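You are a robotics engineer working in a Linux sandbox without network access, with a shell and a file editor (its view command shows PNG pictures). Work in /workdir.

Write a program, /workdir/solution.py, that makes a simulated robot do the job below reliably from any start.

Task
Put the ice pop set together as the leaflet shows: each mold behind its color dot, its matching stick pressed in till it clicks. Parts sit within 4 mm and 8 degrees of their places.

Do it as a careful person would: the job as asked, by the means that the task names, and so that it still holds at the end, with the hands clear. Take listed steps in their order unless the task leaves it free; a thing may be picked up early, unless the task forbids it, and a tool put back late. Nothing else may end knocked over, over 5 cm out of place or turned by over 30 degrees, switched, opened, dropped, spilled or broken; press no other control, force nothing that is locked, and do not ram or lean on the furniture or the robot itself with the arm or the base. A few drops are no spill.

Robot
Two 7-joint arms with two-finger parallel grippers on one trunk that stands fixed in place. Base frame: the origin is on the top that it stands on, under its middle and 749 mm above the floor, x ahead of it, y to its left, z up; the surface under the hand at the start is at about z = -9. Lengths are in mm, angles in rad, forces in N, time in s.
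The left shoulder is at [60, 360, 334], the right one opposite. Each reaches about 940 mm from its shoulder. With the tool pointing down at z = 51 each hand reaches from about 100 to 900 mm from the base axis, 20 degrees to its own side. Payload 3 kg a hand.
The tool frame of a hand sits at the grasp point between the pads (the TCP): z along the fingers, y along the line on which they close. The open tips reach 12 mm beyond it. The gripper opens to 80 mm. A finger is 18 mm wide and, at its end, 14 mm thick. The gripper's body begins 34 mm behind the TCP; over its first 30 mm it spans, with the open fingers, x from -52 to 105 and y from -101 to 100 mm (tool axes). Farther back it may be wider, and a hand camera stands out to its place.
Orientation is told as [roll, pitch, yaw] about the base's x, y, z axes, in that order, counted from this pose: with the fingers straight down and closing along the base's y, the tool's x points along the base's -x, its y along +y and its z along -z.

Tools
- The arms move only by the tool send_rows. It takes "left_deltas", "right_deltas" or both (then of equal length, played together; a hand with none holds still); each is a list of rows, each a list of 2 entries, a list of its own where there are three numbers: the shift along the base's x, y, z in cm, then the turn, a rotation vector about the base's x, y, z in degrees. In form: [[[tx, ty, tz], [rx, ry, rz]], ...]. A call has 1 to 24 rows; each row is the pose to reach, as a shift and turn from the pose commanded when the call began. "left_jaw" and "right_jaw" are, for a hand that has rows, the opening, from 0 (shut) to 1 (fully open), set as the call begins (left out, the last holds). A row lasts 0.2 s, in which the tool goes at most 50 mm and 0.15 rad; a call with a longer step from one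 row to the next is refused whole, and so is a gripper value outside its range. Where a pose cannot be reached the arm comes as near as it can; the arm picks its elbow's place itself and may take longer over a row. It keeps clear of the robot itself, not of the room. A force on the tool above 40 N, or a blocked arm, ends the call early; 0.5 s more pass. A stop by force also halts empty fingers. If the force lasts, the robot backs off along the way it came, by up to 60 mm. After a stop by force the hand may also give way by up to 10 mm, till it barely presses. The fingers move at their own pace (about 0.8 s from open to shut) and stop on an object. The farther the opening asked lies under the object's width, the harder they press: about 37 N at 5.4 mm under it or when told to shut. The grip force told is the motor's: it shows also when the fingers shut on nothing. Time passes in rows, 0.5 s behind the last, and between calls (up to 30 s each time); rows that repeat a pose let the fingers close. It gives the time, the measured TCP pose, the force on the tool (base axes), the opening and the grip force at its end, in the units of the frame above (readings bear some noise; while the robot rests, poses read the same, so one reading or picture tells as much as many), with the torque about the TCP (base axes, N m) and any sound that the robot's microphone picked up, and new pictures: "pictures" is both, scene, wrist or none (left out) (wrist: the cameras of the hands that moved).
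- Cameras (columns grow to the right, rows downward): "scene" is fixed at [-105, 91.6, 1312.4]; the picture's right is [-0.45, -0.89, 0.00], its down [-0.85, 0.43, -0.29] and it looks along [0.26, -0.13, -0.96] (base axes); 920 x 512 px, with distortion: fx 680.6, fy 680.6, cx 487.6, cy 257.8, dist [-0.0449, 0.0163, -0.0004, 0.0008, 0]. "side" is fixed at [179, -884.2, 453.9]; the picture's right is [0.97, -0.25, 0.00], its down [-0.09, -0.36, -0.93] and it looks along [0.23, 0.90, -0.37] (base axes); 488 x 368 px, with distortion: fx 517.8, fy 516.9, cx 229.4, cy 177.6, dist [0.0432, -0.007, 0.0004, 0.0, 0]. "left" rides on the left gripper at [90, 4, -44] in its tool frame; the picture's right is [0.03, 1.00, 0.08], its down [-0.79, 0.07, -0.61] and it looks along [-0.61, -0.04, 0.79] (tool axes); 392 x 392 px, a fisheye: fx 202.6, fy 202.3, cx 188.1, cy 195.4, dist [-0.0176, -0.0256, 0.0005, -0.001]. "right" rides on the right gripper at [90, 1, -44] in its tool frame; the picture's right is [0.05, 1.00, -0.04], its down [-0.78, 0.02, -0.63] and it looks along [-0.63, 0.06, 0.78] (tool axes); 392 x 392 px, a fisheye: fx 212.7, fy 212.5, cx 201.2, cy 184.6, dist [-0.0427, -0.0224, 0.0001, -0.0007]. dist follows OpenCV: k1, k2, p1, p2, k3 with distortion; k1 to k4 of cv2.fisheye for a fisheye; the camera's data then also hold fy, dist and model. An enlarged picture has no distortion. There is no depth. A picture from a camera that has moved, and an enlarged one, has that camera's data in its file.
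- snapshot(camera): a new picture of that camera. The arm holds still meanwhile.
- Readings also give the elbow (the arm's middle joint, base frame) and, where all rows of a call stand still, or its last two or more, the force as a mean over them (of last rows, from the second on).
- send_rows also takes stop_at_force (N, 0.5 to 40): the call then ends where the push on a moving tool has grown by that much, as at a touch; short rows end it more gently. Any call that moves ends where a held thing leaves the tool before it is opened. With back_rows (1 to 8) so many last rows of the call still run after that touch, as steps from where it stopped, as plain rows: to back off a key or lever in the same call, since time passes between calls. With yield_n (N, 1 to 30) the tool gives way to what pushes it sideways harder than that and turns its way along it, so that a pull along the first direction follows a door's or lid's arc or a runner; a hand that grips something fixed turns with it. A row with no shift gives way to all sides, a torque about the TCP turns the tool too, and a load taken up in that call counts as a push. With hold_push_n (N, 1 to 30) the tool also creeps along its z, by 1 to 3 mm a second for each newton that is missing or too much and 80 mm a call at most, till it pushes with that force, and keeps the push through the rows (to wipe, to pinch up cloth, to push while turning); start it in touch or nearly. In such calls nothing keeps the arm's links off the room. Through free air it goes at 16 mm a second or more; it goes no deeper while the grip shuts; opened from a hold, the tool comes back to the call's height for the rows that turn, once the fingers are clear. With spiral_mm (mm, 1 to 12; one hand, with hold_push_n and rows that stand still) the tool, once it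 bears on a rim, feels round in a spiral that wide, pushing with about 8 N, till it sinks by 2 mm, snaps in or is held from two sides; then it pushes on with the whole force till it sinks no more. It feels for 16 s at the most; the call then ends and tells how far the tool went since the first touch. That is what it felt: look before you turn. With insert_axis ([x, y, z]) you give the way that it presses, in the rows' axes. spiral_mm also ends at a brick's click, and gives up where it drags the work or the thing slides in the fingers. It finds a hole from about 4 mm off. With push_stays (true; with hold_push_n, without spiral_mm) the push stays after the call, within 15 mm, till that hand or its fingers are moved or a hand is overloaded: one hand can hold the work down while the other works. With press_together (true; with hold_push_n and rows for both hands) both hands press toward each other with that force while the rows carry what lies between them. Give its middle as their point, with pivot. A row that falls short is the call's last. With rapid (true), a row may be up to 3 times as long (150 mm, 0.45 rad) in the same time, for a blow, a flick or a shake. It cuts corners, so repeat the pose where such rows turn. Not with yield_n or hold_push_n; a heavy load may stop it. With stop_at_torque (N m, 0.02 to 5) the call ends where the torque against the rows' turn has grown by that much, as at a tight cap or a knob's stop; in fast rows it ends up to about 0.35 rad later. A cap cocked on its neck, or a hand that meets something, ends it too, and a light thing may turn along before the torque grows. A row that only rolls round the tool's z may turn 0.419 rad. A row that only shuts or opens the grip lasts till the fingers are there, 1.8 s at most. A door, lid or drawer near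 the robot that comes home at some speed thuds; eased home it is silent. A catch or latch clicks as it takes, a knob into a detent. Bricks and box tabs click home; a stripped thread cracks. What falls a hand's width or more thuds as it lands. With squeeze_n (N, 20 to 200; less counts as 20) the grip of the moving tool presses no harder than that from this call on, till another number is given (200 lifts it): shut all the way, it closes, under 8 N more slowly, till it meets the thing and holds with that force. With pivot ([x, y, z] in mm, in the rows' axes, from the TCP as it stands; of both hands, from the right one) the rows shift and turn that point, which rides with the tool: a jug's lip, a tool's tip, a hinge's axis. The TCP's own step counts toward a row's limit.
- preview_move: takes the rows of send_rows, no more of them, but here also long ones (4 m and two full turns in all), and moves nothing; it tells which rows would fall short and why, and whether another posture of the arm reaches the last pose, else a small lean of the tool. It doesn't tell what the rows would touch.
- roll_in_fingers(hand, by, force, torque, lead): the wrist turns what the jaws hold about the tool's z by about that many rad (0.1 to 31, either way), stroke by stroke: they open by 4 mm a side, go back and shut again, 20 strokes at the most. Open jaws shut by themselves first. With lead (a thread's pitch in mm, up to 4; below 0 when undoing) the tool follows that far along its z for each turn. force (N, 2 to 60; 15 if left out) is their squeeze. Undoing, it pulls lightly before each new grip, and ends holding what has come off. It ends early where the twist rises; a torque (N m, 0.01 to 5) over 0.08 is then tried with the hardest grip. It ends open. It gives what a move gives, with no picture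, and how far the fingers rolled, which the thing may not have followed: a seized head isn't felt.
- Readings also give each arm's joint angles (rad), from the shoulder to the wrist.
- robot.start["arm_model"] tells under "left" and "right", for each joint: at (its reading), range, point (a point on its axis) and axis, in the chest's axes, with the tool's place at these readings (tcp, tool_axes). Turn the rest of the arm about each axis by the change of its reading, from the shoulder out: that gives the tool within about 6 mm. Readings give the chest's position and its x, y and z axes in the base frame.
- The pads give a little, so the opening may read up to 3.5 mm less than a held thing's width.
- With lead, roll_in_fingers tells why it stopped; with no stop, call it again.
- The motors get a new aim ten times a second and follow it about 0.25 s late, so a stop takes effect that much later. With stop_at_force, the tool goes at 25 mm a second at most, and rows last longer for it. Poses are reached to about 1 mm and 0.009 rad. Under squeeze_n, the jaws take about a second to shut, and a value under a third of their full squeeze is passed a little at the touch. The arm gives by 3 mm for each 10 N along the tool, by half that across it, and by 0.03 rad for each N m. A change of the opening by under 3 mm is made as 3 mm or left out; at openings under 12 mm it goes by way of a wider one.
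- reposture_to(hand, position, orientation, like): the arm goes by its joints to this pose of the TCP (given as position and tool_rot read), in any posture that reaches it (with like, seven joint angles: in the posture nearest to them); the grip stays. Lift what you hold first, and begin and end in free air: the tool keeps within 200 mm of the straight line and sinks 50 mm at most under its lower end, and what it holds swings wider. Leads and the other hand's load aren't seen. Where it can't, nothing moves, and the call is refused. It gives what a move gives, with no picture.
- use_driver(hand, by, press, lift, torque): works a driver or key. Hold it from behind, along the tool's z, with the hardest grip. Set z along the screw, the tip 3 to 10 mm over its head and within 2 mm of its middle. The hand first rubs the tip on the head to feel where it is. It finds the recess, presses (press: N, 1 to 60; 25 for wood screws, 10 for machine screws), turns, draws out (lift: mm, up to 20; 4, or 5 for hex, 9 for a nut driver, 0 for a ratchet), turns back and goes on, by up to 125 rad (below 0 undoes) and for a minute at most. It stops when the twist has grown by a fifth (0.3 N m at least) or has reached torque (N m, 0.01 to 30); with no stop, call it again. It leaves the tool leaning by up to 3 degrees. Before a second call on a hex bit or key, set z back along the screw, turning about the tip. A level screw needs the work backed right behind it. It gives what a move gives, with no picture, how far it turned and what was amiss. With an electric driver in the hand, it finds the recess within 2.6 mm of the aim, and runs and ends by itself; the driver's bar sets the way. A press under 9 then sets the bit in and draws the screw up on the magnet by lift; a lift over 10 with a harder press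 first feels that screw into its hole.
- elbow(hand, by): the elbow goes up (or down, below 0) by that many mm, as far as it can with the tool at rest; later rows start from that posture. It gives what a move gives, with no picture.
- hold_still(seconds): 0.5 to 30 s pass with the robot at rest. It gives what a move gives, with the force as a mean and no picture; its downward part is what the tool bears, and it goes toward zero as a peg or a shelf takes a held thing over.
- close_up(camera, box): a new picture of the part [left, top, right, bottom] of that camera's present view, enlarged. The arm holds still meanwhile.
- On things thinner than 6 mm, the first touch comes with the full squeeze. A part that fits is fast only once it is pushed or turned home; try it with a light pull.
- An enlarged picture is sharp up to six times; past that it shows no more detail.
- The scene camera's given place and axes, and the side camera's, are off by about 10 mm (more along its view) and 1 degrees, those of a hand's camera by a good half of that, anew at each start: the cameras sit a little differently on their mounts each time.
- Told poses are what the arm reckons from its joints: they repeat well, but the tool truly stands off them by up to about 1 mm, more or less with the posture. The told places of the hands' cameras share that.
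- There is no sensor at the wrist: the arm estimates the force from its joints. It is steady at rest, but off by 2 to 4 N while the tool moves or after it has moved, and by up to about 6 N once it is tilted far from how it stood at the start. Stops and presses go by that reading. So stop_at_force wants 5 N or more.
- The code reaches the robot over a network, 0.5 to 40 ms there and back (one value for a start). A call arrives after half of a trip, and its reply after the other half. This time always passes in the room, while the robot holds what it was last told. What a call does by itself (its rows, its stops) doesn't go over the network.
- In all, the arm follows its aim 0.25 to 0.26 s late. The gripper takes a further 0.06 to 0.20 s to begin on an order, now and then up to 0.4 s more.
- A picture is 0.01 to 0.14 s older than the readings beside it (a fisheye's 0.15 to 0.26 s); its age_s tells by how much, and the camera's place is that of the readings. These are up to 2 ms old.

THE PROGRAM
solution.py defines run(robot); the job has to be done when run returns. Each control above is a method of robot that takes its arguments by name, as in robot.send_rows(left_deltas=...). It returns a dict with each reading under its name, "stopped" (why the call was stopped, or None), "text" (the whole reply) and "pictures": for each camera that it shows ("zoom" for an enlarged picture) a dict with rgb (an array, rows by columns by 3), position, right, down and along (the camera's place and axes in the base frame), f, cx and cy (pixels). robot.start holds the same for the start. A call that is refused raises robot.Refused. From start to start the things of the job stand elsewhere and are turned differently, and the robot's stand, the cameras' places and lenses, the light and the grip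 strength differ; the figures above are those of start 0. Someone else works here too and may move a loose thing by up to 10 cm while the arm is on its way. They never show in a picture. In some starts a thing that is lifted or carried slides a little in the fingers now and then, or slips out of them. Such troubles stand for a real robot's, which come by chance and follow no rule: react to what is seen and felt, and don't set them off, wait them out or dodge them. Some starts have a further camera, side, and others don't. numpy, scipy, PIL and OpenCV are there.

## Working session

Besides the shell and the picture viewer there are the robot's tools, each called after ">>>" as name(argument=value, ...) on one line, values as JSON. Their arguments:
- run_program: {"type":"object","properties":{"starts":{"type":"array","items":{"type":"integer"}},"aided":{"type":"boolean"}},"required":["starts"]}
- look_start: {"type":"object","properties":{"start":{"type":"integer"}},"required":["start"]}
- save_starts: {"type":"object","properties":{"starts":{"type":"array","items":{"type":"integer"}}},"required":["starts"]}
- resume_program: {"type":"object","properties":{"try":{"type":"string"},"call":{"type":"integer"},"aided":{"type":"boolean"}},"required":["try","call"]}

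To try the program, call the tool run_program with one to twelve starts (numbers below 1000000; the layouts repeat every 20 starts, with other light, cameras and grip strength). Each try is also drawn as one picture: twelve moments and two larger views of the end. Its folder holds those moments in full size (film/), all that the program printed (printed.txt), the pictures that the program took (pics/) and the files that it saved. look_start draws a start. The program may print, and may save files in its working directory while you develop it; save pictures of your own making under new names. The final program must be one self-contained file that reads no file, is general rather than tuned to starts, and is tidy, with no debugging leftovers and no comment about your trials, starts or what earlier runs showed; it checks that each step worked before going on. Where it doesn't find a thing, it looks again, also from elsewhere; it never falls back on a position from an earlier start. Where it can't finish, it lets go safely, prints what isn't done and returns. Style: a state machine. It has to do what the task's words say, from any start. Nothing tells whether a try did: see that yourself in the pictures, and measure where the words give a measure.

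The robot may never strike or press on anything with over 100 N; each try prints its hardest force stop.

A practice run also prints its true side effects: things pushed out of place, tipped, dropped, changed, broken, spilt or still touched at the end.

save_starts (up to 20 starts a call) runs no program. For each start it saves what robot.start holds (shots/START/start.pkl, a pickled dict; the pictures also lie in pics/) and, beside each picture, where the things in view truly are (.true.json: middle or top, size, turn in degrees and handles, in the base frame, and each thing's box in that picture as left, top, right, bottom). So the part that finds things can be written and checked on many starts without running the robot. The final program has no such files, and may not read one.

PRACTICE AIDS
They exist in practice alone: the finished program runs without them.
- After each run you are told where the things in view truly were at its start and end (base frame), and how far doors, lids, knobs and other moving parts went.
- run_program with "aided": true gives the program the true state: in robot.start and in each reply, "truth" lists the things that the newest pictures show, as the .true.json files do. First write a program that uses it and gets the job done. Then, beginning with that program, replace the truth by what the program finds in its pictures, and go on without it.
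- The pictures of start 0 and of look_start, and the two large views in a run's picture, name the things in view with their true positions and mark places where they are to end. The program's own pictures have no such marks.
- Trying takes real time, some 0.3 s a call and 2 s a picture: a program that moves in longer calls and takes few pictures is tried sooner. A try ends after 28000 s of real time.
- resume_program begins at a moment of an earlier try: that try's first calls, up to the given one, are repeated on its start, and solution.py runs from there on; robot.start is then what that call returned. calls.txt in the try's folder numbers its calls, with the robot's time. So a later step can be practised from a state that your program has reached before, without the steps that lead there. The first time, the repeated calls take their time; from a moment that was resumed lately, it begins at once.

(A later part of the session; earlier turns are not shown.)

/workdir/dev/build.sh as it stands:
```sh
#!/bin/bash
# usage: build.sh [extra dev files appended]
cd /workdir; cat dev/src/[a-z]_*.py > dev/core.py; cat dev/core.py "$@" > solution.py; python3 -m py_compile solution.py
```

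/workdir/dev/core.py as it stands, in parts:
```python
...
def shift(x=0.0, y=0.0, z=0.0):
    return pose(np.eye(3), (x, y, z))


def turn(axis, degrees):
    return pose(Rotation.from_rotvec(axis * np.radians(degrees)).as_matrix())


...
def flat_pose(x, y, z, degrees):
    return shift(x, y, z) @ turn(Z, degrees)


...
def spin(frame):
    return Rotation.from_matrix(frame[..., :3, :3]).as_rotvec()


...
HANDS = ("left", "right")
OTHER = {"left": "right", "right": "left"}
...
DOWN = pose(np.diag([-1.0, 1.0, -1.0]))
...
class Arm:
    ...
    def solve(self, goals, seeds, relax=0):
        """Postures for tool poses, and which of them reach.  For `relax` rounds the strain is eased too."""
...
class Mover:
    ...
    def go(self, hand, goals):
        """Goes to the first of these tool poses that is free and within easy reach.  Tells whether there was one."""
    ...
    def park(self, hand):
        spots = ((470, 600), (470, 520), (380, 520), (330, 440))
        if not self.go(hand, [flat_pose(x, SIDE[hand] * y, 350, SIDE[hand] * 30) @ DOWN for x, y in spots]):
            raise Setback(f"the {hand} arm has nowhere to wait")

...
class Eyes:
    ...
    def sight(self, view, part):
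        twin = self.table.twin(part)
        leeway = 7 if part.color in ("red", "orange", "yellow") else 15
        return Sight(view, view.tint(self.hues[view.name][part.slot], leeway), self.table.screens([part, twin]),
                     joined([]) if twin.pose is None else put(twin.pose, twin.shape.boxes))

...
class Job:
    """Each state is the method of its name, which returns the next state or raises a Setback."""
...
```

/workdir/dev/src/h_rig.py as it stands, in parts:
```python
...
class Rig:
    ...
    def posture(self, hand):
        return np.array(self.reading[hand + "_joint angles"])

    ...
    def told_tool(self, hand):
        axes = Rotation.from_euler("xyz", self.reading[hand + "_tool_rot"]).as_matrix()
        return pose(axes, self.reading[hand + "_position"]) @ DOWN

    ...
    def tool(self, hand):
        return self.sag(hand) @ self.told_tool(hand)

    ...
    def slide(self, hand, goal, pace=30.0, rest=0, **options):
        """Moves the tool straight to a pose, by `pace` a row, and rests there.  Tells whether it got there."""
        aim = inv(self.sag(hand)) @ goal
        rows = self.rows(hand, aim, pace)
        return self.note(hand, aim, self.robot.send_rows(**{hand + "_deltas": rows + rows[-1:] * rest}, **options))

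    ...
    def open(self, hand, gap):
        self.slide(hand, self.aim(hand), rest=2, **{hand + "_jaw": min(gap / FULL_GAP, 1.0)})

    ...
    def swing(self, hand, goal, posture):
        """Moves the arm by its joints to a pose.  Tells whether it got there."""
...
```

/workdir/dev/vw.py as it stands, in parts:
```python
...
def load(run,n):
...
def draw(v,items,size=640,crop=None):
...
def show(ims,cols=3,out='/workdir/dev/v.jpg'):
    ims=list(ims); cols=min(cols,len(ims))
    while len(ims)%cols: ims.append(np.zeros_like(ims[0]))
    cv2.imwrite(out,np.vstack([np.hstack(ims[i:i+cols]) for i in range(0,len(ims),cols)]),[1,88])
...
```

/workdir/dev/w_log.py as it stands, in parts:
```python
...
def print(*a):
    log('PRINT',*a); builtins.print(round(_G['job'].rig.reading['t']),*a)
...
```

View /workdir/dev/v.jpg

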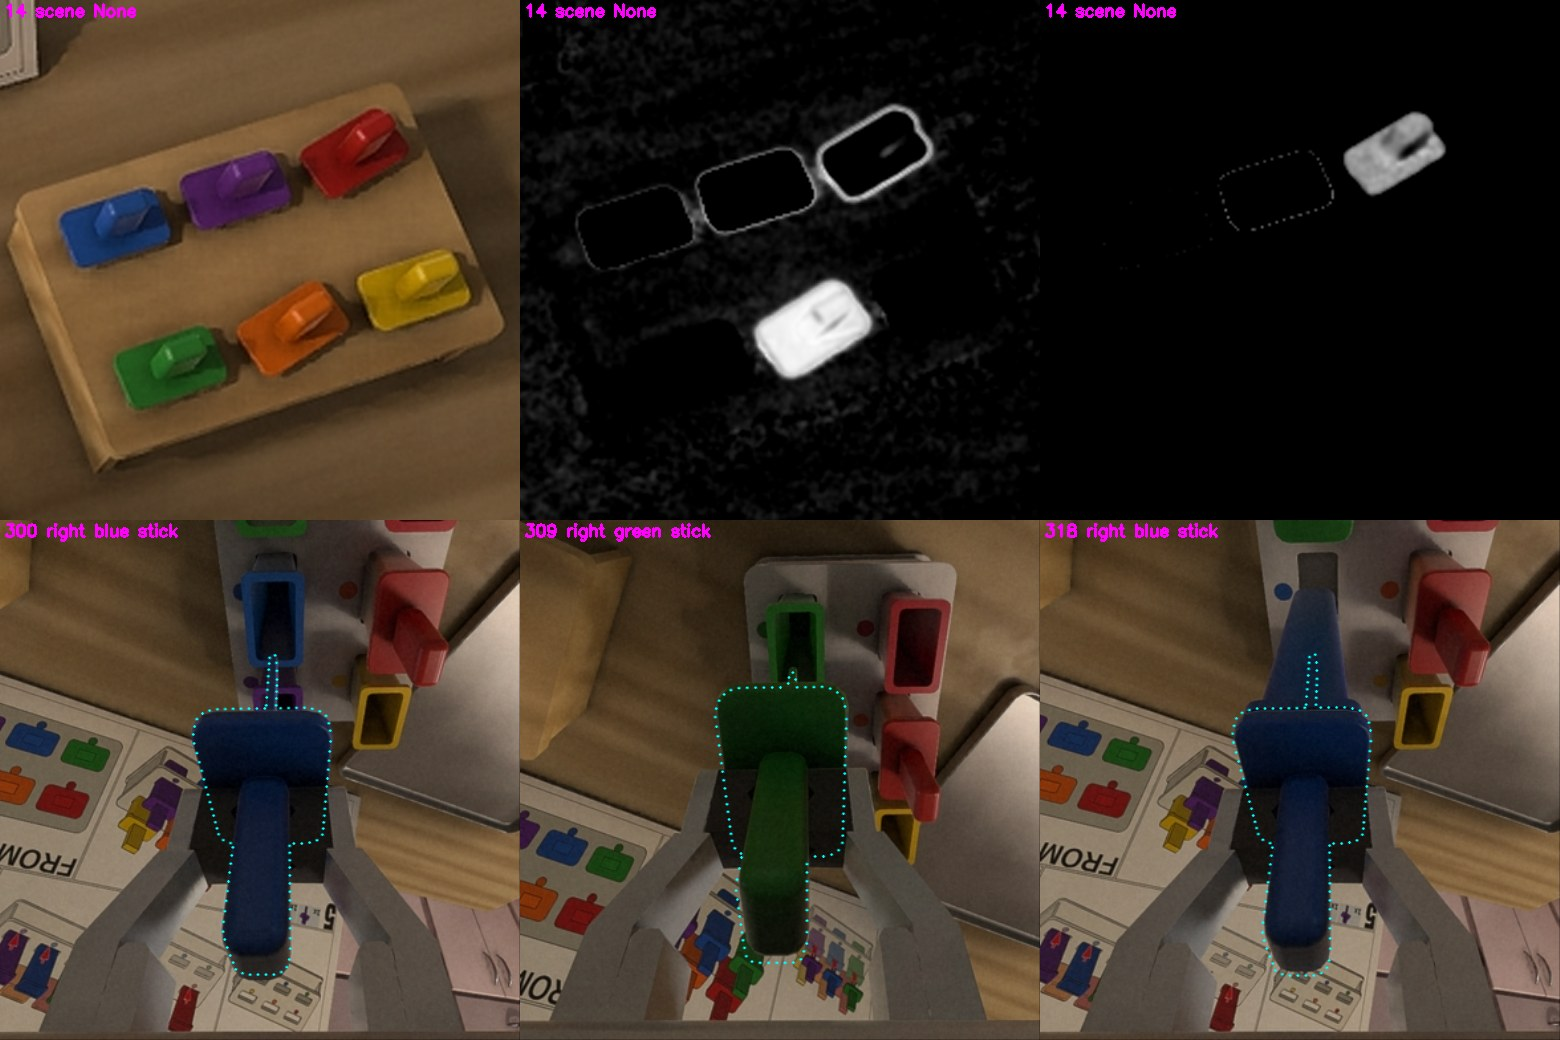

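```bash
cd /workdir && for s in 0 1 2; do echo "#### $s"; grep -E "^ *[0-9.]+   hold|SET_IN" runs/011_start$s/log.txt | sed -E 's/\[([0-9]\.[0-9]+, ){3,}/[..,/' | grep -v SET_IN | cut -c1-130 | head -28; done
```

```text
#### 0
 100.0   hold left [17, 18] [..,0.68] [ 3.3 -0.4  1.2] [ 2.  -1.   0.6] ERR [-1.5  0.7 -0.6] tilt 49/49
 109.3   hold right [19, 20] [0.91] [-0.4  0.1 -0.6] [-0.5  0.7 -1.4] ERR [-0.8  0.4  0.1] tilt 50/50
 119.8   hold right [22] [0.98] [-0.1  0.  -0.9] [-1.1  0.6 -1.7] ERR [-0.8  0.1  0.4] tilt 0/0
 162.4   hold left [26, 27] [..,0.32] [ 4.1 -0.2  0.7] [0.7 0.  0.7] ERR [-1.9  1.7 -1.2] tilt 50/49
 171.3   hold right [28, 29] [0.94] [-1.4 -0.2 -1.3] [ 0.1  0.9 -0.6] ERR [-0.1  0.3  0.4] tilt 50/50
 183.4   hold right [31] [0.97] [-0.1 -0.1 -1.3] [-0.4  0.6 -0.7] ERR [-1.4  0.4 -0.1] tilt 1/0
 222.4   hold right [35, 36] [..,0.5] [-0.4  0.1  1. ] [ 0.6 -0.6 -0.4] ERR [-0.7  1.1  0. ] tilt 56/57
 231.2   hold left [37, 38] [..,0.28] [-0.7  0.3 -0.3] [0.1 0.1 0.2] ERR [-0.1  1.8 -0. ] tilt 56/57
 243.2   hold left [40] [0.94] [-1.7  0.2  2.8] [1.3 0.6 0.7] ERR [ 0.4 -0.3 -1.3] tilt 1/1
 287.1   hold right [49] [0.99] [ 1.   0.2 -0.1] [-0.2  0.2  0.3] ERR [ 0.   0.3 -0.8] tilt 0/0
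 331.2   hold right [58] [0.98] [ 0.7  0.  -0.1] [0.  0.3 0.2] ERR [-0.1  0.1 -1.1] tilt 0/0
 376.9   hold right [67] [0.97] [ 0.1 -0.2 -0. ] [0.2 0.5 0.1] ERR [ 0.  -0.1 -1. ] tilt 1/0
 421.3   hold right [76] [1.0] [0.5 0.  0.5] [-0.1  0.2  0.1] ERR [ 0.5  0.4 -1.4] tilt 0/0
 466.1   hold right [85] [1.0] [0.2 0.1 0.1] [-0.5 -0.   0.3] ERR [ 0.9  0.9 -1. ] tilt 0/0
 508.4   hold right [94] [0.99] [-0.1  0.1 -0.1] [-0.4  0.3  0.2] ERR [ 0.9  0.1 -1. ] tilt 0/0
 552.9   hold right [103] [0.99] [-0.1 -0.1 -0. ] [-0.4  0.1  0.3] ERR [ 1.   0.1 -0.8] tilt 0/0
 638.9   hold left [115, 116] [0.82] [0.9 0.6 0.4] [-0.2 -2.8 -0.4] ERR [-0.4 -1.2 -0.1] tilt 48/49
 647.5   hold right [117, 118] [0.93] [ 1.1 -0.1  0.3] [-1.7 -0.7 -0.2] ERR [-0.6 -0.3  0.3] tilt 49/49
 658.0   hold right [120] [0.97] [ 0.4 -0.2  1.3] [-1.7 -0.5 -0.2] ERR [ 0.4 -0.3 -0.1] tilt 0/0
 700.9   hold left [124, 125] [..,0.48] [ 2.6  0.1 -0.2] [0.9 0.9 1. ] ERR [-0.9 -0.2 -0.5] tilt 51/49
 710.1   hold right [126, 127] [0.89] [-0.8 -0.  -1.1] [-0.7  0.9 -0.3] ERR [-0.3 -0.5  0.5] tilt 52/51
 721.7   hold right [129] [0.95] [-2.4  0.   2.2] [-0.6  1.6  0.5] ERR [ 0.6  0.1 -2.2] tilt 1/0
 768.4   hold right [133, 134] [..,0.77] [0.3 0.2 1.1] [-0.5 -1.2 -0.5] ERR [-0.3  0.6  0.3] tilt 49/50
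 777.7   hold left [135, 136] [0.82] [-0.7  0.2 -0.5] [0.2 0.4 0.1] ERR [0.3 0.5 0.1] tilt 50/49
 789.4   hold left [138] [0.96] [-0.2 -0.   1. ] [ 0.1 -0.3  0.2] ERR [-0.6 -0.4 -0.1] tilt 1/0
 829.3   hold right [143] [0.85] [-3.3  0.2  5.9] [-0.   2.4  0.2] ERR [-0.7 -0.4 -2. ] tilt 2/1
 876.0   hold right [148] [0.91] [-3.2 -0.   6.5] [-0.2  2.2 -0. ] ERR [-0.5  0.1 -1. ] tilt 2/0
 922.8   hold right [153] [0.87] [-1.9 -0.5  4.3] [-1.   9.2 -0.3] ERR [-0.8 -0.6 -5.4] tilt 9/0
#### 1
 371.6   hold left [65, 66] [0.84] [-5.  -0.   2.1] [-0.3  1.3  0.2] ERR [0.1 0.7 0.8] tilt 45/45
 379.9   hold right [67, 68] [0.93] [-0.9  0.  -1.3] [ 0.2  0.6 -0. ] ERR [ 0.4 -0.6  1. ] tilt 45/45
 391.4   hold right [70] [0.92] [ 2.6  0.2 -3.3] [1.4 0.6 0.3] ERR [2.3 1.1 2.8] tilt 1/1
 506.7   hold right [89] [1.0] [ 0.9  0.3 -0.9] [1.  0.9 0.3] ERR [-1.7 -0.5  2.4] tilt 1/1
 751.9   hold left [127] [0.85] [-1.3  0.1  1.3] [ 0.7 -0.2 -0.2] ERR [0.3 0.  1.8] tilt 86/87
 802.5   hold left [130, 131] [0.9] [0.4 0.1 1.3] [-0.3 -0.7  0.6] ERR [0.5 0.7 0.1] tilt 49/49
 811.1   hold right [132, 133] [0.95] [-0.4  0.2  0.7] [-0.   0.6 -0.1] ERR [ 0.6  0.7 -0.4] tilt 50/49
 822.5   hold right [135] [1.0] [ 1.5  0.3 -1.3] [0.2 0.5 0.1] ERR [-1.7 -0.7  2.2] tilt 0/0
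 868.5   hold left [139, 140] [0.82] [ 2.   0.2 -1.5] [-0.8  1.7 -0.6] ERR [ 0.2  1.6 -0.2] tilt 59/58
 878.1   hold right [141, 142] [0.9] [-0.2  0.3  0. ] [0.7 0.8 0.3] ERR [-0.3  0.6 -0.6] tilt 58/58
 889.9   hold right [144] [0.93] [-0.3  0.3 -0.8] [0.7 1.5 0.5] ERR [-0.4  0.4  0.8] tilt 1/1
 931.5   hold left [148, 149] [0.93] [4.5 0.1 1.4] [ 0.  -4.2  0.5] ERR [0.3 0.5 1. ] tilt 46/46
 940.0   hold right [150, 151] [0.94] [-0.8  0.2 -0.2] [ 0.7  0.6 -0.1] ERR [0.3 0.3 0.4] tilt 46/46
 952.7   hold right [153] [1.0] [ 0.9 -0.  -2.2] [ 1.4  0.5 -0.1] ERR [-1.5 -0.7  2. ] tilt 1/0
1226.7   hold right [199] [0.96] [-1.6  0.3 -0.1] [-0.2  1.9  0.2] ERR [ 0.6  0.4 -0.1] tilt 2/0
1270.0   hold right [204] [0.84] [-0.9  0.   1.1] [0.9 8.9 0.2] ERR [2.7 1.8 0.3] tilt 9/0
1324.5   hold left [209] [0.92] [ 0.3  0.2 -1.1] [ 0.6  5.8 -0.1] ERR [ 0.7  0.3 -0.7] tilt 6/0
1546.9   hold left [246] [0.77, 0.81] [ 0.7  0.6 -0.4] [0.8 7.5 0.2] ERR [-1.6  0.2 -1.1] tilt 7/0
1639.0   hold left [261] [1.0] [-2.8  0.3  0.5] [0.1 3.3 0. ] ERR [ 1.3  1.1 -1.3] tilt 3/0
1693.9   hold left [270] [0.81] [0.8 0.3 0.2] [ 0.9  7.  -0.1] ERR [-0.9 -0.  -1.5] tilt 7/1
#### 2
  99.1   hold left [17, 18] [0.9] [ 1.9 -0.1  1.1] [ 0.5 -2.   0.2] ERR [-0.2 -0.3 -0.7] tilt 48/49
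 107.2   hold right [19, 20] [0.94] [-0.4 -0.2  0.5] [-1.4  0.2 -1. ] ERR [0.  0.4 0.2] tilt 50/50
 117.6   hold right [22] [0.92] [ 1.4  0.1 -0.2] [-2.   0.6 -0.4] ERR [-0.2 -0.9  0.4] tilt 1/0
 163.5   hold left [30, 31] [0.91] [0.7 0.  0.7] [ 0.7 -1.8  0.7] ERR [ 0.1 -0.5 -0.5] tilt 48/49
 171.6   hold right [32, 33] [0.95] [-0.7 -0.1  0.6] [-0.8  0.5 -0.9] ERR [ 0.3  0.4 -0.4] tilt 49/49
 182.1   hold right [35] [0.89] [-0.6  0.1  1.8] [-1.3  1.2 -0.6] ERR [-0.1  0.1 -2.1] tilt 1/0
 219.8   hold right [39, 40] [0.82] [ 0.  -0.3  2.5] [-0.9 -3.6  0.4] ERR [ 0.   1.  -0.2] tilt 48/48
 227.9   hold left [41, 42] [0.97] [0.7 0.1 0.1] [ 2.3 -0.5  0.8] ERR [-0.2  0.3  0.3] tilt 49/49
 239.1   hold left [44] [1.0] [ 0.5 -0.1  0.5] [ 2.2 -0.6  0.8] ERR [-0.1  0.4 -0.6] tilt 0/0
 268.7   hold left [49] [1.0] [ 0.1 -0.2  1. ] [-0.   0.6 -0.2] ERR [-0.5  1.5  0.4] tilt 1/0
 305.9   hold left [53, 54] [..,0.79] [ 1.9  0.6 -0.7] [ 1.1 -0.8 -0.3] ERR [ 0.4  0.6 -0.2] tilt 52/53
 314.1   hold right [55, 56] [0.84] [0.3 0.2 0.3] [-0.9 -0.2  0.1] ERR [0.2 1.7 0.1] tilt 53/52
 326.3   hold right [58] [0.89] [-1.2 -0.3  2.2] [-0.8  0.8 -0.8] ERR [ 0.4  1.4 -2.2] tilt 1/0
 364.0   hold left [62, 63] [..,0.78] [ 1.4 -0.2  1.8] [ 0.3 -2.6 -0. ] ERR [-0.2 -1.1 -0.3] tilt 48/49
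 372.5   hold right [64, 65] [0.96] [-0.4  0.2  0.5] [-1.9 -0.1 -0.5] ERR [-0.   1.  -0.1] tilt 50/50
 382.9   hold right [67] [0.89] [-1.6 -0.   2.8] [-2.1  0.5 -0.9] ERR [-0.2  1.8 -2.6] tilt 1/0
 426.5   hold left [71, 72] [..,0.72] [ 2.7 -0.2  2.4] [-0.5 -4.2  0.5] ERR [ 0.2 -1.1 -0.3] tilt 46/48
 434.8   hold right [73, 74] [0.86] [-0.5  0.2  1.2] [-1.4  0.2  0.1] ERR [ 0.7  0.4 -0.2] tilt 48/48
 445.2   hold right [76] [0.9] [-2.7  0.   3.8] [-1.5  1.  -0.3] ERR [ 0.4  2.3 -2.9] tilt 1/0
 480.0   hold right [81] [0.98] [-3.2  0.1  4.2] [-0.2  1.2  0.2] ERR [ 0.  -0.7 -1. ] tilt 1/0
 531.7   hold left [86] [0.86] [-1.2 -0.3  4.5] [0.5 7.7 0.1] ERR [-0.4  3.4 -2. ] tilt 8/1
1259.3   hold left [167] [0.91] [0.8 0.2 1.3] [-0.4 -1.  -0.3] ERR [ 0.5 -3.4 -2. ] tilt 1/0
```

```bash
cd /workdir && grep -E "PRINT|REFUSED|NOT REACHED|posture off|plan " runs/011_start1/log.txt | cut -c1-260 | head -50; grep " stand " runs/011_start1/log.txt | awk '{k=$(NF-2) $(NF-1) $NF; if(k!=p) print; p=k}' | cut -c1-150
```

```text
  66.4   plan yellow mold cost 11.8 left z -43 w 42 open 55 tilt 4 [ 0.9 -1.  -1.5  2.9 -1.4  1.   0.6]
  73.9 REFUSED reposture_to it found no way there; nothing moved
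  85.7   plan yellow mold cost 8.9 left z -63 w 41 open 54 tilt 10 [-0.1 -0.2 -0.   2.9 -0.1  0.6 -0.2]
  91.6 PRINT yellow mold, pick: it moved while the hand was on its way
  96.9   plan orange mold cost 7.9 right z -53 w 42 open 55 tilt 3 [ 1.3  0.5  0.   1.9 -0.1  0.7  1.5]
 105.7 REFUSED reposture_to it found no way there; nothing moved
 126.5     send right [222.1 259.4 129. ] off [ 5.8 -4.   4.7] gap 55.0 F [ 0.7 -0.6  1.4] NOT REACHED  ['right hand out of reach, approached as far as the arm can: row 17 (row 17: the arm would meet the other arm; short by 9.0 mm and 0.0 rad)']
 127.4   plan orange mold cost 7.3 right z -53 w 42 open 55 tilt 2 [ 1.3  0.5  0.   1.9 -0.1  0.7  1.5]
 130.1 REFUSED reposture_to it found no way there; nothing moved
 131.7     send right [218.6 256.5 106.3] off [-1.9 -1.1 42.9] gap 55.0 F [ 1.8 -0.1  0.1] NOT REACHED  ["right hand out of reach, approached as far as the arm can: row 1 (row 1: the arm would meet the robot's body; short by 4.0 mm and 0.0 rad)"]
 132.4     send right [218.6 256.4 106.5] off [-3.1 -1.  54.6] gap 55.0 F [1.8 0.  0.3] NOT REACHED  ["right hand out of reach, approached as far as the arm can: row 1 (row 1: the arm would meet the robot's body; short by 27.0 mm and 0.017 rad)"]
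 133.1     send right [218.6 256.4 106.4] off [-4.2 -1.5 92.5] gap 55.0 F [1.8 0.2 0.1] NOT REACHED  ["right hand out of reach, approached as far as the arm can: row 1 (row 1: the arm would meet the robot's body; short by 8.0 mm and 0.0 rad)"]
 133.1 PRINT orange mold, pick: the fingers met something on their way
 141.1   plan red mold cost 17.9 right z -53 w 42 open 55 tilt 5 [ 1.   0.8  0.5  1.5 -0.5  0.9 -1.4]
 149.4 REFUSED reposture_to it found no way there; nothing moved
 153.7     send right [587.4 -81.6 244.9] off [ 363.7 -413.4  121.5] gap 55.0 F [ 2.5 -0.1  0.3] NOT REACHED stopped in row 2 (right hand): the force on the tool changed by as much as was asked; the commanded pose now lies on the row's line, as far along as th
 153.7 PRINT red mold, approach: the right arm was held up on its way
 160.0   plan yellow mold cost 12.1 left z -43 w 42 open 55 tilt 3 [-1.3 -1.   1.5  2.9  1.4  1.  -1.2]
 170.0   plan yellow mold cost 9.0 left z -63 w 41 open 54 tilt 10 [-0.1 -0.2 -0.   2.9 -0.1  0.6 -0.2]
 177.8 PRINT yellow mold, pick: it moved while the hand was on its way
 183.2   plan orange mold cost 8.3 right z -43 w 42 open 55 tilt 3 [ 1.3  0.6  0.   1.8 -0.1  0.7  1.5]
 193.4 REFUSED reposture_to it found no way there; nothing moved
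 211.4     send right [228.4 260.6 128. ] off [ 6.5 -4.5  3.3] gap 55.0 F [ 2.6  1.7 -1.7] NOT REACHED  ['right hand out of reach, approached as far as the arm can: row 14 (row 14: the arm would meet the other arm; short by 9.0 mm and 0.0 rad)']
 212.3   plan orange mold cost 7.3 right z -53 w 42 open 55 tilt 2 [ 1.3  0.5  0.   1.9 -0.1  0.7  1.5]
 215.0 REFUSED reposture_to it found no way there; nothing moved
 215.9     send right [220.4 260.  126.1] off [ 6.8 -0.1  2.9] gap 55.0 F [ 3.1  0.  -1.2] NOT REACHED  ['right hand out of reach, approached as far as the arm can: row 1 (row 1: the arm would meet the other arm; short by 7.0 mm and 0.0 rad)']
 216.6     send right [218.5 260.5 108.5] off [ 2.4  0.4 45.2] gap 55.0 F [ 1.3 -0.3 -0.6] NOT REACHED  ["right hand out of reach, approached as far as the arm can: row 1 (row 1: the arm would meet the robot's body; short by 4.0 mm and 0.0 rad)"]
 217.3     send right [218.7 260.4 108.8] off [ 0.3  0.5 56.9] gap 55.0 F [ 1.4 -0.1 -0.8] NOT REACHED  ["right hand out of reach, approached as far as the arm can: row 1 (row 1: the arm would meet the robot's body; short by 28.0 mm and 0.017 rad)"]
 218.1     send right [218.6 260.5 107.8] off [-1.   0.3 93.9] gap 55.0 F [ 0.7 -0.1 -0.4] NOT REACHED  ["right hand out of reach, approached as far as the arm can: row 1 (row 1: the arm would meet the robot's body; short by 7.0 mm and 0.0 rad)"]
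 218.1 PRINT orange mold, pick: the fingers met something on their way
 226.8   plan red mold cost 18.0 right z -53 w 42 open 55 tilt 4 [ 1.   0.8  0.5  1.5 -0.5  0.9 -1.4]
 236.4 REFUSED reposture_to it found no way there; nothing moved
 241.7     send right [574.6 -65.6 241.4] off [ 353.5 -399.6  118. ] gap 55.0 F [2.5 0.6 0. ] NOT REACHED stopped in row 3 (right hand): the force on the tool changed by as much as was asked; the commanded pose now lies on the row's line, as far along as the t
 241.7 PRINT red mold, approach: the right arm was held up on its way
 248.1   plan yellow mold cost 12.3 left z -43 w 42 open 55 tilt 3 [-1.3 -1.   1.5  2.9  1.4  1.  -1.2]
 258.5   plan yellow mold cost 9.1 left z -63 w 41 open 54 tilt 10 [-0.1 -0.2 -0.1  2.9 -0.1  0.6 -0.2]
 266.5 PRINT yellow mold, pick: it moved while the hand was on its way
 271.9   plan orange mold cost 8.3 right z -43 w 42 open 55 tilt 3 [ 1.3  0.6  0.   1.8 -0.1  0.7  1.5]
 281.8 REFUSED reposture_to it found no way there; nothing moved
 297.0     send right [224.6 263.3 128.9] off [ 7.  -4.4  4. ] gap 55.0 F [ 0.4  2.2 -0.3] NOT REACHED  ['right hand out of reach, approached as far as the arm can: row 12 (row 12: the arm would meet the other arm; short by 9.0 mm and 0.0 rad)']
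 297.9   plan orange mold cost 7.6 right z -43 w 42 open 55 tilt 2 [ 1.3  0.5  0.   1.9 -0.1  0.7  1.5]
 300.5 REFUSED reposture_to it found no way there; nothing moved
 302.1     send right [219.8 261.4 107.3] off [-1.8  0.3 43.6] gap 55.0 F [ 1.1 -0.7  0.6] NOT REACHED  ["right hand out of reach, approached as far as the arm can: row 1 (row 1: the arm would meet the robot's body; short by 4.0 mm and 0.0 rad)"]
 302.9     send right [219.8 261.2 107.2] off [-3.   0.4 55.2] gap 55.0 F [ 1.  -0.6  0.5] NOT REACHED  ["right hand out of reach, approached as far as the arm can: row 1 (row 1: the arm would meet the robot's body; short by 28.0 mm and 0.0 rad)"]
 303.6     send right [219.8 261.2 107.3] off [-4.  -0.  93.3] gap 55.0 F [ 1.3 -0.7  0.6] NOT REACHED  ["right hand out of reach, approached as far as the arm can: row 1 (row 1: the arm would meet the robot's body; short by 8.0 mm and 0.0 rad)"]
 303.6 PRINT orange mold, pick: the fingers met something on their way
 312.1   plan red mold cost 18.1 right z -53 w 42 open 55 tilt 4 [ 1.   0.8  0.5  1.5 -0.5  0.9 -1.4]
 322.2 REFUSED reposture_to it found no way there; nothing moved
 328.2     send right [567.6 -55.6 241.3] off [ 350.  -392.2  118. ] gap 55.0 F [1.8 0.2 2. ] NOT REACHED stopped in row 3 (right hand): the force on the tool changed by as much as was asked; the commanded pose now lies on the row's line, as far along as the t
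 328.2 PRINT red mold, approach: the right arm was held up on its way
  66.4   stand 12 True [] [261.8  22.3  41.4] -158.6 ('TRUE', [262.0, 22.0], -159.0)
 248.1   stand 44 True [] [259.2  23.   41.4] -158.3 ('TRUE', [259.0, 23.0], -158.0)
 335.9   stand 60 True [] [249.3  25.9  41.4] -157.1 ('TRUE', [250.0, 26.0], -157.0)
 399.3   stand 71 True [0.86] [250.6  25.9  41.4] -157.1 ('TRUE', [249.0, 25.0], -157.0)
 476.0   stand 83 True [] [245.6  26.2  41.4] -156.6 ('TRUE', [246.0, 26.0], -157.0)
 568.6   stand 98 True [] [243.5  26.6  41.4] -156.4 ('TRUE', [244.0, 26.0], -156.0)
 613.4   stand 106 True [] [242.5  27.   41.4] -156.2 ('TRUE', [243.0, 27.0], -156.0)
 674.5   stand 114 True [] [241.5  27.2  41.4] -156.1 ('TRUE', [242.0, 27.0], -156.0)
 718.4   stand 122 True [] [226.4  29.1  41.4] -155.5 ('TRUE', [227.0, 29.0], -155.0)
 982.0   stand 156 True [] [226.2  29.   41.4] -155.6 ('TRUE', [227.0, 29.0], -156.0)
1026.7   stand 164 True [] [210.   25.6  41.4] -160.4 ('TRUE', [211.0, 25.0], -160.0)
1512.2   stand 238 True [0.72] [210.   25.4  41.4] -160.6 ('TRUE', [211.0, 25.0], -161.0)
1636.8   stand 260 True [0.75] [210.3  25.3  41.4] -160.6 ('TRUE', [211.0, 25.0], -160.0)
1660.4   stand 262 True [0.74] [210.1  25.3  41.4] -160.6 ('TRUE', [211.0, 25.0], -161.0)
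```

```bash
cd /workdir && ls runs/011_start1/film; python3 -c "
import cv2
im=cv2.imread('runs/011_start1/film.png'); print(im.shape); cv2.imwrite('dev/v.jpg',im)"; awk '$1>=183 && $1<=250' runs/011_start1/log.txt | grep -v "  search" | cut -c1-170; sed -n '75,100p' runs/011_start1/calls.txt | cut -c1-200
```

```text
00_0s.png
01_47s.png
02_90s.png
03_167s.png
04_282s.png
05_391s.png
06_607s.png
07_796s.png
08_982s.png
09_1212s.png
10_1415s.png
11_1709s.png
(1000, 1280, 3)
 183.2   stand 34 True [] [261.8  22.3  41.4] -158.6 ('TRUE', [262.0, 22.0], -159.0)
 183.2 == CHOOSE yellow mold call 118
 183.2 == APPROACH orange mold call 118
 183.2   plan orange mold cost 8.3 right z -43 w 42 open 55 tilt 3 [ 1.3  0.6  0.   1.8 -0.1  0.7  1.5]
 193.4 REFUSED reposture_to it found no way there; nothing moved
 211.4     send right [228.4 260.6 128. ] off [ 6.5 -4.5  3.3] gap 55.0 F [ 2.6  1.7 -1.7] NOT REACHED  ['right hand out of reach, approached as far as the arm can: row 1
 212.3   refit red mold [37] [0.71] [1.9 2.1] ERR [ 1.7  2.1 -1.2] tilt 85/86
 212.3   refit orange mold [37] [0.85] [5.2 1.1] ERR [-0.1  0.9  1.9] tilt 88/86
 212.3 == PICK orange mold call 125
 212.3   plan orange mold cost 7.3 right z -53 w 42 open 55 tilt 2 [ 1.3  0.5  0.   1.9 -0.1  0.7  1.5]
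 215.0 REFUSED reposture_to it found no way there; nothing moved
 215.9     send right [220.4 260.  126.1] off [ 6.8 -0.1  2.9] gap 55.0 F [ 3.1  0.  -1.2] NOT REACHED  ['right hand out of reach, approached as far as the arm can: row 1
 216.6     send right [218.5 260.5 108.5] off [ 2.4  0.4 45.2] gap 55.0 F [ 1.3 -0.3 -0.6] NOT REACHED  ["right hand out of reach, approached as far as the arm can: row 1
 216.6   refit orange mold [38] [0.96] [1.4 0.8] ERR [1.3 1.1 2.4] tilt 88/86
 217.3     send right [218.7 260.4 108.8] off [ 0.3  0.5 56.9] gap 55.0 F [ 1.4 -0.1 -0.8] NOT REACHED  ["right hand out of reach, approached as far as the arm can: row 1
 218.1     send right [218.6 260.5 107.8] off [-1.   0.3 93.9] gap 55.0 F [ 0.7 -0.1 -0.4] NOT REACHED  ["right hand out of reach, approached as far as the arm can: row 1
 218.1 PRINT orange mold, pick: the fingers met something on their way
 218.1 == RECOVER orange mold call 132
 221.3 == SURVEY orange mold call 135
 226.8   stand 40 True [] [261.8  22.3  41.4] -158.6 ('TRUE', [262.0, 22.0], -159.0)
 226.8 == CHOOSE orange mold call 141
 226.8 == APPROACH red mold call 141
 226.8   plan red mold cost 18.0 right z -53 w 42 open 55 tilt 4 [ 1.   0.8  0.5  1.5 -0.5  0.9 -1.4]
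 236.4 REFUSED reposture_to it found no way there; nothing moved
 241.7     send right [574.6 -65.6 241.4] off [ 353.5 -399.6  118. ] gap 55.0 F [2.5 0.6 0. ] NOT REACHED stopped in row 3 (right hand): the force on the tool changed by 
 241.7 PRINT red mold, approach: the right arm was held up on its way
 241.7 == RECOVER red mold call 145
 244.2 == SURVEY red mold call 147
 248.1   stand 44 True [] [259.2  23.   41.4] -158.3 ('TRUE', [259.0, 23.0], -158.0)
 248.1 == CHOOSE red mold call 153
 248.1 == APPROACH yellow mold call 153
 248.1   plan yellow mold cost 12.3 left z -43 w 42 open 55 tilt 3 [-1.3 -1.   1.5  2.9  1.4  1.  -1.2]
75 132.4 s send_rows
76 133.1 s send_rows
77 134.1 s send_rows
78 135.0 s send_rows
79 136.3 s send_rows
80 138.3 s reposture_to
81 141.1 s reposture_to
82 141.2 s close_up
83 141.4 s close_up
84 141.6 s close_up
85 141.7 s close_up
86 147.5 s send_rows
87 149.4 s reposture_to
88 153.7 s send_rows
89 154.6 s send_rows
90 155.5 s send_rows
91 158.5 s reposture_to
92 160.0 s reposture_to
93 160.0 s close_up
94 160.3 s close_up
95 160.5 s close_up
96 160.6 s close_up
97 165.3 s send_rows
98 167.2 s reposture_to
99 169.1 s reposture_to
100 170.0 s send_rows
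```

View /workdir/dev/v.jpg

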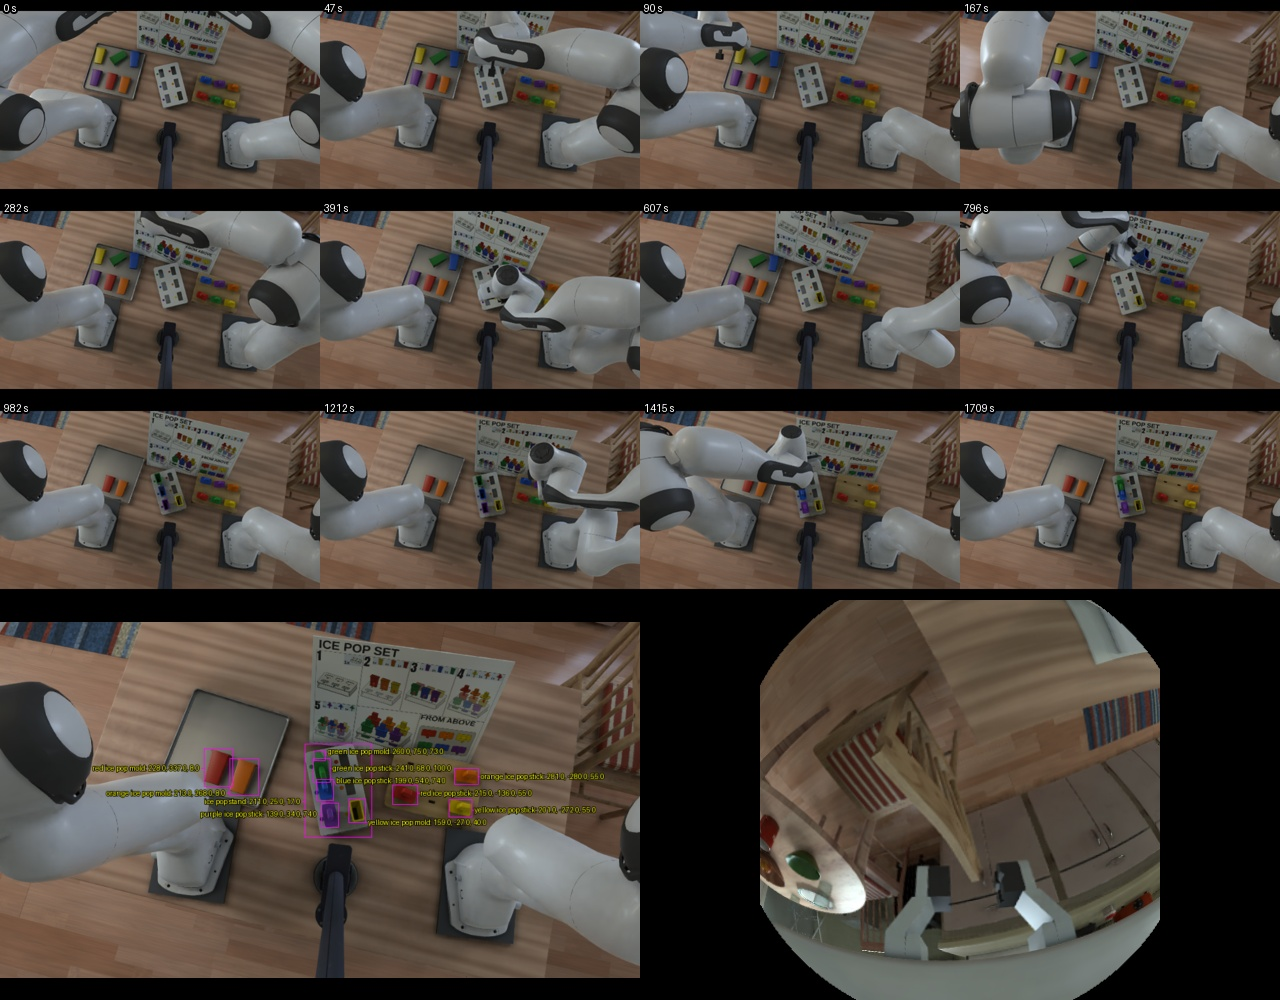

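```bash
cd /workdir && grep -B2 "it moved while" runs/011_start1/log.txt | grep refit | cut -c1-130 | head; echo; awk '$1>=470 && $1<=700' runs/011_start2/log.txt | grep -v "  search" | grep -E "PRINT|REFUSED|NOT REACHED|posture off|plan |snap|CHECK|refit" | cut -c1-250 | head -40
```

```text
  91.6   refit yellow mold [16] [0.96] [5.5 2.5] ERR [-0.1  0.4  3.6] tilt 87/86
 177.8   refit yellow mold [32] [0.95] [5.3 2.3] ERR [-0.2  0.5  3.8] tilt 87/86
 266.5   refit yellow mold [48] [0.91] [5.1 2.2] ERR [-0.3  0.9  4.1] tilt 87/86
1099.3   refit yellow stick [174] [0.87] [5.4 0.4] ERR [-46.5 246.5   3.2] tilt 0/0
1135.3   refit yellow stick [180] [0.63] [5.9 1.6] ERR [-45.3 246.2   2.8] tilt 0/0
1169.5   refit yellow stick [186] [0.61] [5.1 1. ] ERR [-45.5 246.    2.8] tilt 0/0

 490.8     send right [245.2  55.8  99.8] off [-0.1  0.4  2.2] gap 11.6 F [ 1.3 -0.6  6.8]   ['heard: snap']
 497.9 == CHECK yellow stick call 363
 497.9   refit yellow stick [82] [0.85] [1.7 1.6] ERR [0.3 0.8 0.4] tilt 1/2
 497.9   plan orange stick cost 4.6 left z 18 w 11 open 27 tilt 1 [ 1.3  0.4  0.   2.  -0.   0.8 -0.3]
 513.0   refit red stick [83] [0.85] [1.3 1. ] ERR [ 0.3 -0.4 -0.5] tilt 0/0
 513.0   refit purple stick [83] [0.98] [5. 2.] ERR [ 2.2 -2.7 -4.2] tilt 1/0
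 513.0   refit orange stick [83] [0.77] [5.7 0.4] ERR [0.4 2.5 5.9] tilt 1/0
 513.0   plan orange stick cost 4.4 left z 18 w 11 open 27 tilt 1 [ 1.3  0.4  0.   2.  -0.   0.8 -0.3]
 519.4   refit orange stick [84] [0.83] [3.5 1. ] ERR [0.4 1.8 2.4] tilt 2/0
 552.9 == CHECK orange stick call 402
 552.9   refit orange stick [87] [0.75] [4.3 3.5] ERR [0.7 2.5 1.6] tilt 4/8
 552.9 PRINT orange stick, check: it doesn't sit in its place
 559.8   plan red stick cost 5.5 left z 18 w 11 open 27 tilt 0 [ 1.3  0.5  0.   1.7 -0.   0.9 -0.3]
 568.4 REFUSED reposture_to it found no way there; nothing moved
 591.4     send left [ 254.8 -265.6  193.7] off [16.7 19.5  4.7] gap 27.8 F [-0.8  0.1 -1.3] NOT REACHED  ['left hand out of reach, approached as far as the arm can: row 18 (row 18: the arm would meet the other arm; short by 26.0 mm and 0.052 rad)']
 591.4 PRINT red stick, approach: the left arm was held up on its way
 597.8   plan orange stick cost 5.7 left z 18 w 11 open 27 tilt 0 [ 1.3  0.5  0.   1.7 -0.   0.9 -0.4]
 606.0 REFUSED reposture_to it found no way there; nothing moved
 628.2     send left [ 250.1 -265.8  192.1] off [12.9 16.   3.1] gap 27.8 F [-0.1  0.2 -0.4] NOT REACHED  ['left hand out of reach, approached as far as the arm can: row 18 (row 18: the arm would meet the other arm; short by 21.0 mm and 0.035 rad)']
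 628.2 PRINT orange stick, approach: the left arm was held up on its way
 635.4   plan red stick cost 5.5 left z 18 w 11 open 27 tilt 0 [ 1.3  0.5  0.   1.7 -0.   0.9 -0.3]
 643.7 REFUSED reposture_to it found no way there; nothing moved
 666.7     send left [ 253.5 -266.2  193.3] off [15.9 18.8  4.3] gap 27.8 F [-1.3  0.2  0.3] NOT REACHED  ['left hand out of reach, approached as far as the arm can: row 18 (row 18: the arm would meet the other arm; short by 25.0 mm and 0.052 rad)']
 666.7 PRINT red stick, approach: the left arm was held up on its way
 673.1   plan orange stick cost 5.7 left z 18 w 11 open 27 tilt 0 [ 1.3  0.5  0.   1.7 -0.   0.9 -0.1]
 682.3 REFUSED reposture_to it found no way there; nothing moved
```

```bash
cd /workdir && n=$(grep -B2 "it moved while" runs/011_start1/log.txt | grep refit | sed -E 's/.*(mold|stick) \[([0-9]+)\].*/\2/' | sed -n '1p;$p' | tr '\n' ' '); cat > dev/t7.py <<EOF
from vw import *
ims=[]
for n in map(int,"$n".split()):
    v,tb,e=load('011_start1',n); p=tb.by[v.d['part']]; print(e.hues[v.name])
    ims.append(draw(v,[(p.shape,p.pose,(255,0,255))],420))
    raw=v.raw; v.raw=np.dstack([(e.sight(v,p).image*255).astype('u1')]*3); ims.append(draw(v,[],420))
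    v.raw=np.dstack([(v.hsv[...,1]*255).astype('u1')]*3); ims.append(draw(v,[],420))
show(ims)
EOF
cd dev; python3 t7.py
```

```text
[ 54.35  28.58   9.95 276.09 225.62 134.89]
[ 52.27  28.6   11.46 275.18 230.18 129.4 ]
```

View /workdir/dev/v.jpg

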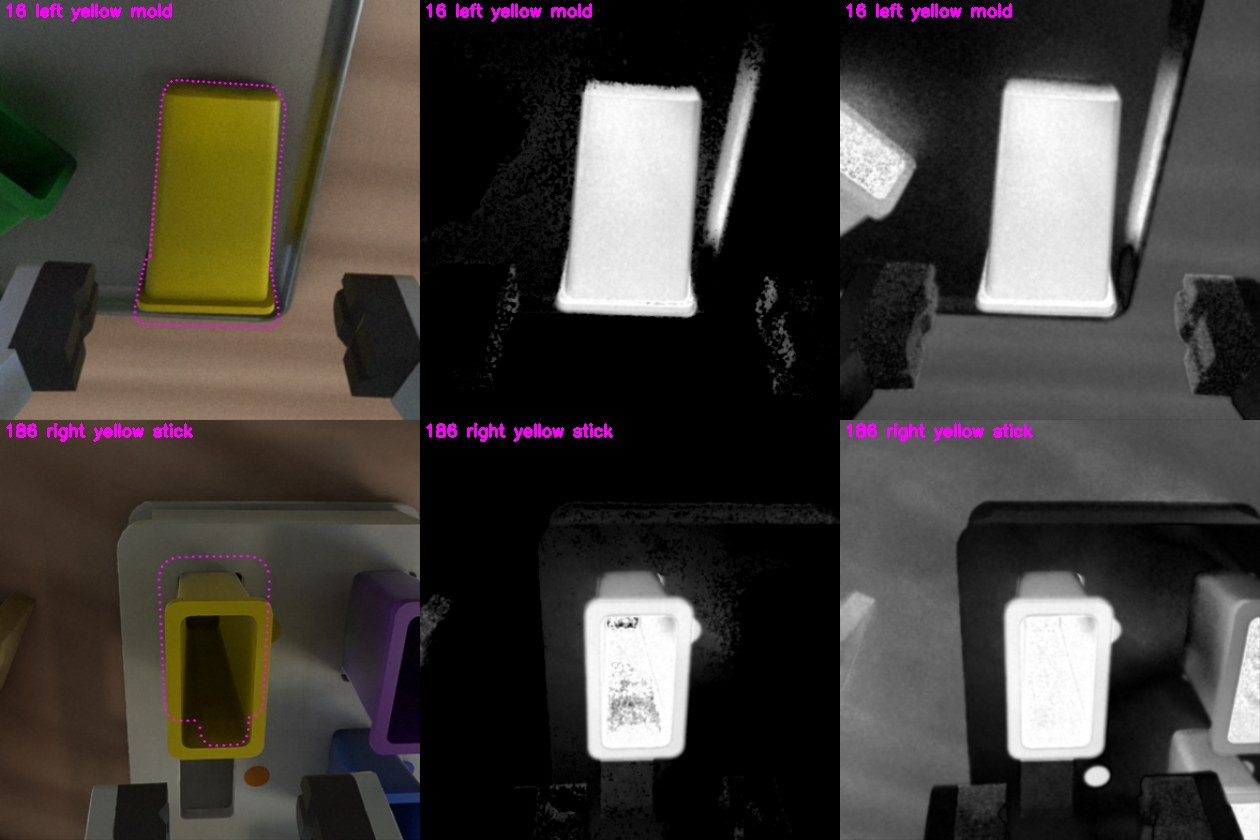

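```bash
cd /workdir && cat > dev/p_coll.py <<'EOF'

import pickle,re
def run(robot):
    job=Job(robot); rig,mv=job.rig,job.mover
    for h in HANDS: rig.slide(h, shift(z=max(350 - rig.tool(h)[2, 3], 0)) @ rig.tool(h))
    for h in HANDS: mv.park(h)
    rng=np.random.default_rng(1); out=[]; last={}
    note=rig.note
    def n2(h,a,r): last['t']=r['text']; return note(h,a,r)
    rig.note=n2
    def why(t): return [l for l in t.split('\n') if 'reach' in l]
    def row(h,g):
        return [((g-rig.aims[h])[:3,3]/10).tolist(),np.degrees(spin(g@inv(rig.aims[h]))).tolist()]
    def probe(h,start,way,tag,lows):
        try:
            if not mv.go(h,[start]): return
        except Setback as e: print(e); return
        q0=rig.posture(h)
        for z in lows:
            a=shift(z=z-start[2,3])@start; b=shift(*(way*260))@a
            gs=[a]+[shift(*(way*k*12))@a for k in range(1,23)]
            r=robot.preview_move(**{h+'_deltas':[row(h,g) for g in gs]})
            out.append(dict(kind='preview',tag=tag,hand=h,goals=gs,text=r['text'],q=q0,other=rig.posture(OTHER[h])))
        for k in (130,260):
            ok=rig.slide(h,shift(*(way*k))@start,pace=25)
            if not ok: break
        lim=rig.told_tool(h); q=rig.posture(h); t=why(last['t'])
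        rig.slide(h,shift(*(-way*70))@lim,pace=35)
        acc=None
        for d in (0,4,8,12,16,20,25,30,40,50):
            g=shift(*(-way*d))@lim; qq,_=rig.arms[h].solve(g[None],q[None])
            try: rig.swing(h,g,qq[0]); acc=d; break
            except robot.Refused as e: err=str(e)
        out.append(dict(kind='real',tag=tag,hand=h,tool=lim,q=q,other=rig.posture(OTHER[h]),text=t,acc=acc,q2=rig.posture(h),way=way))
        rig.slide(h,start,pace=40)
        pickle.dump(out,open('coll.pkl','wb'))
    for i in range(26):
        az=np.radians(rng.uniform(-55,15)); way=-np.array([np.cos(az),np.sin(az),0])
        p=np.array([60,360,rng.uniform(150,260)])-way*330
        probe('right',flat_pose(*p,rng.uniform(-180,180))@turn(Y,rng.choice([0,0,20,-20]))@DOWN,way,'other',(20,85))
    mv.park('right')
    for i in range(22):
        deg=rng.uniform(-50,10); az=np.radians(deg); way=-np.array([np.cos(az),np.sin(az),0])
        p=np.array([60,360,rng.uniform(150,170)])-way*340
        probe('left',flat_pose(*p,deg+rng.uniform(-40,40))@turn(Y,rng.uniform(15,50))@turn(Z,rng.choice([0,180]))@DOWN,way,'own',(20,85))
    for i in range(10):
        az=np.radians(rng.uniform(-50,50)); way=-np.array([np.cos(az),np.sin(az),0])
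        p=np.array([-40,0,rng.uniform(170,240)])-way*330
        probe('left',flat_pose(*p,rng.uniform(-180,180))@DOWN,way,'mast',(20,85))
    pickle.dump(robot.start,open('start.pkl','wb'))
    print(len(out)); print(out[0]['text'][:700])
EOF
dev/build.sh dev/p_coll.py; python3 - <<'EOF'
import json,glob
for s in range(20):
    t=json.load(open(glob.glob(f'/workdir/shots/{s}/**/*scene.true.json',recursive=True)[0]))
    t=t if isinstance(t,list) else t.get('things',t)
    print(s,[(x['name'].replace('ice pop ',''),[int(v) for v in x['centre'][:2]],int(x['yaw'])) for x in t if not any(c in x['name'] for c in('red','orange','yellow','green','blue','purple'))][:4])
EOF
```

```text
0 [('stand', [311, -37], -168), ('bamboo drying board', [440, -333], -75), ('leaflet', [603, 40], -75), ('mold tray', [303, 191], -75)]
1 [('stand', [262, 22], -159), ('leaflet', [524, 10], -94), ('mold tray', [304, 321], -95), ('bamboo drying board', [252, -207], -97)]
2 [('stand', [278, -6], 93), ('leaflet', [593, -63], -102), ('mold tray', [406, 255], -102), ('bamboo drying board', [277, -288], -90)]
3 [('stand', [271, -104], 2), ('leaflet', [552, 33], -88), ('bamboo drying board', [266, -378], -75)]
4 [('stand', [291, -2], 4), ('leaflet', [586, 22], -92), ('mold tray', [333, 302], -90), ('bamboo drying board', [325, -248], -90)]
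5 [('stand', [364, 92], -74), ('leaflet', [636, 94], -88), ('mold tray', [359, 364], -88), ('bamboo drying board', [367, -158], -89)]
6 [('stand', [320, 14], 29), ('bamboo drying board', [369, -282], -89), ('leaflet', [630, -12], -90), ('mold tray', [372, 274], -89)]
7 [('stand', [237, 27], 23), ('leaflet', [565, 36], -84), ('bamboo drying board', [330, -258], -86), ('mold tray', [290, 284], -87)]
8 [('stand', [326, 3], 179), ('leaflet', [593, -47], -93), ('bamboo drying board', [300, -278], -105), ('mold tray', [370, 268], -94)]
9 [('stand', [216, -36], -157), ('leaflet', [511, -101], -97), ('mold tray', [293, 239], -94), ('bamboo drying board', [247, -312], -89)]
10 [('stand', [380, -5], 168), ('leaflet', [614, -24], -103), ('mold tray', [412, 268], -104), ('bamboo drying board', [285, -255], -101)]
11 [('stand', [362, -120], 6), ('bamboo drying board', [378, -351], -75), ('leaflet', [613, -26], -87), ('mold tray', [328, 203], -84)]
12 [('stand', [361, -81], -75), ('leaflet', [593, -93], -81), ('bamboo drying board', [366, -363], -74)]
13 [('stand', [316, -154], 35), ('leaflet', [624, -62], -82), ('bamboo drying board', [410, -370], -82), ('mold tray', [320, 169], -80)]
14 [('stand', [297, 24], 13), ('leaflet', [609, 31], -79), ('mold tray', [317, 313], -82), ('bamboo drying board', [373, -232], -81)]
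15 [('stand', [278, -99], 151), ('bamboo drying board', [314, -334], -99), ('leaflet', [602, -75], -93), ('mold tray', [348, 206], -93)]
16 [('stand', [256, -39], -163), ('leaflet', [567, -66], -102), ('mold tray', [383, 261], -103), ('bamboo drying board', [277, -268], -106)]
17 [('stand', [399, -50], 179), ('bamboo drying board', [428, -264], -69), ('leaflet', [626, 36], -77), ('mold tray', [311, 252], -77)]
18 [('stand', [310, -93], 6), ('leaflet', [618, -112], -91), ('bamboo drying board', [363, -309], -105), ('mold tray', [370, 224], -92)]
19 [('stand', [402, -37], 92), ('leaflet', [595, -15], -89), ('bamboo drying board', [339, -296], -84), ('mold tray', [326, 250], -88)]
```

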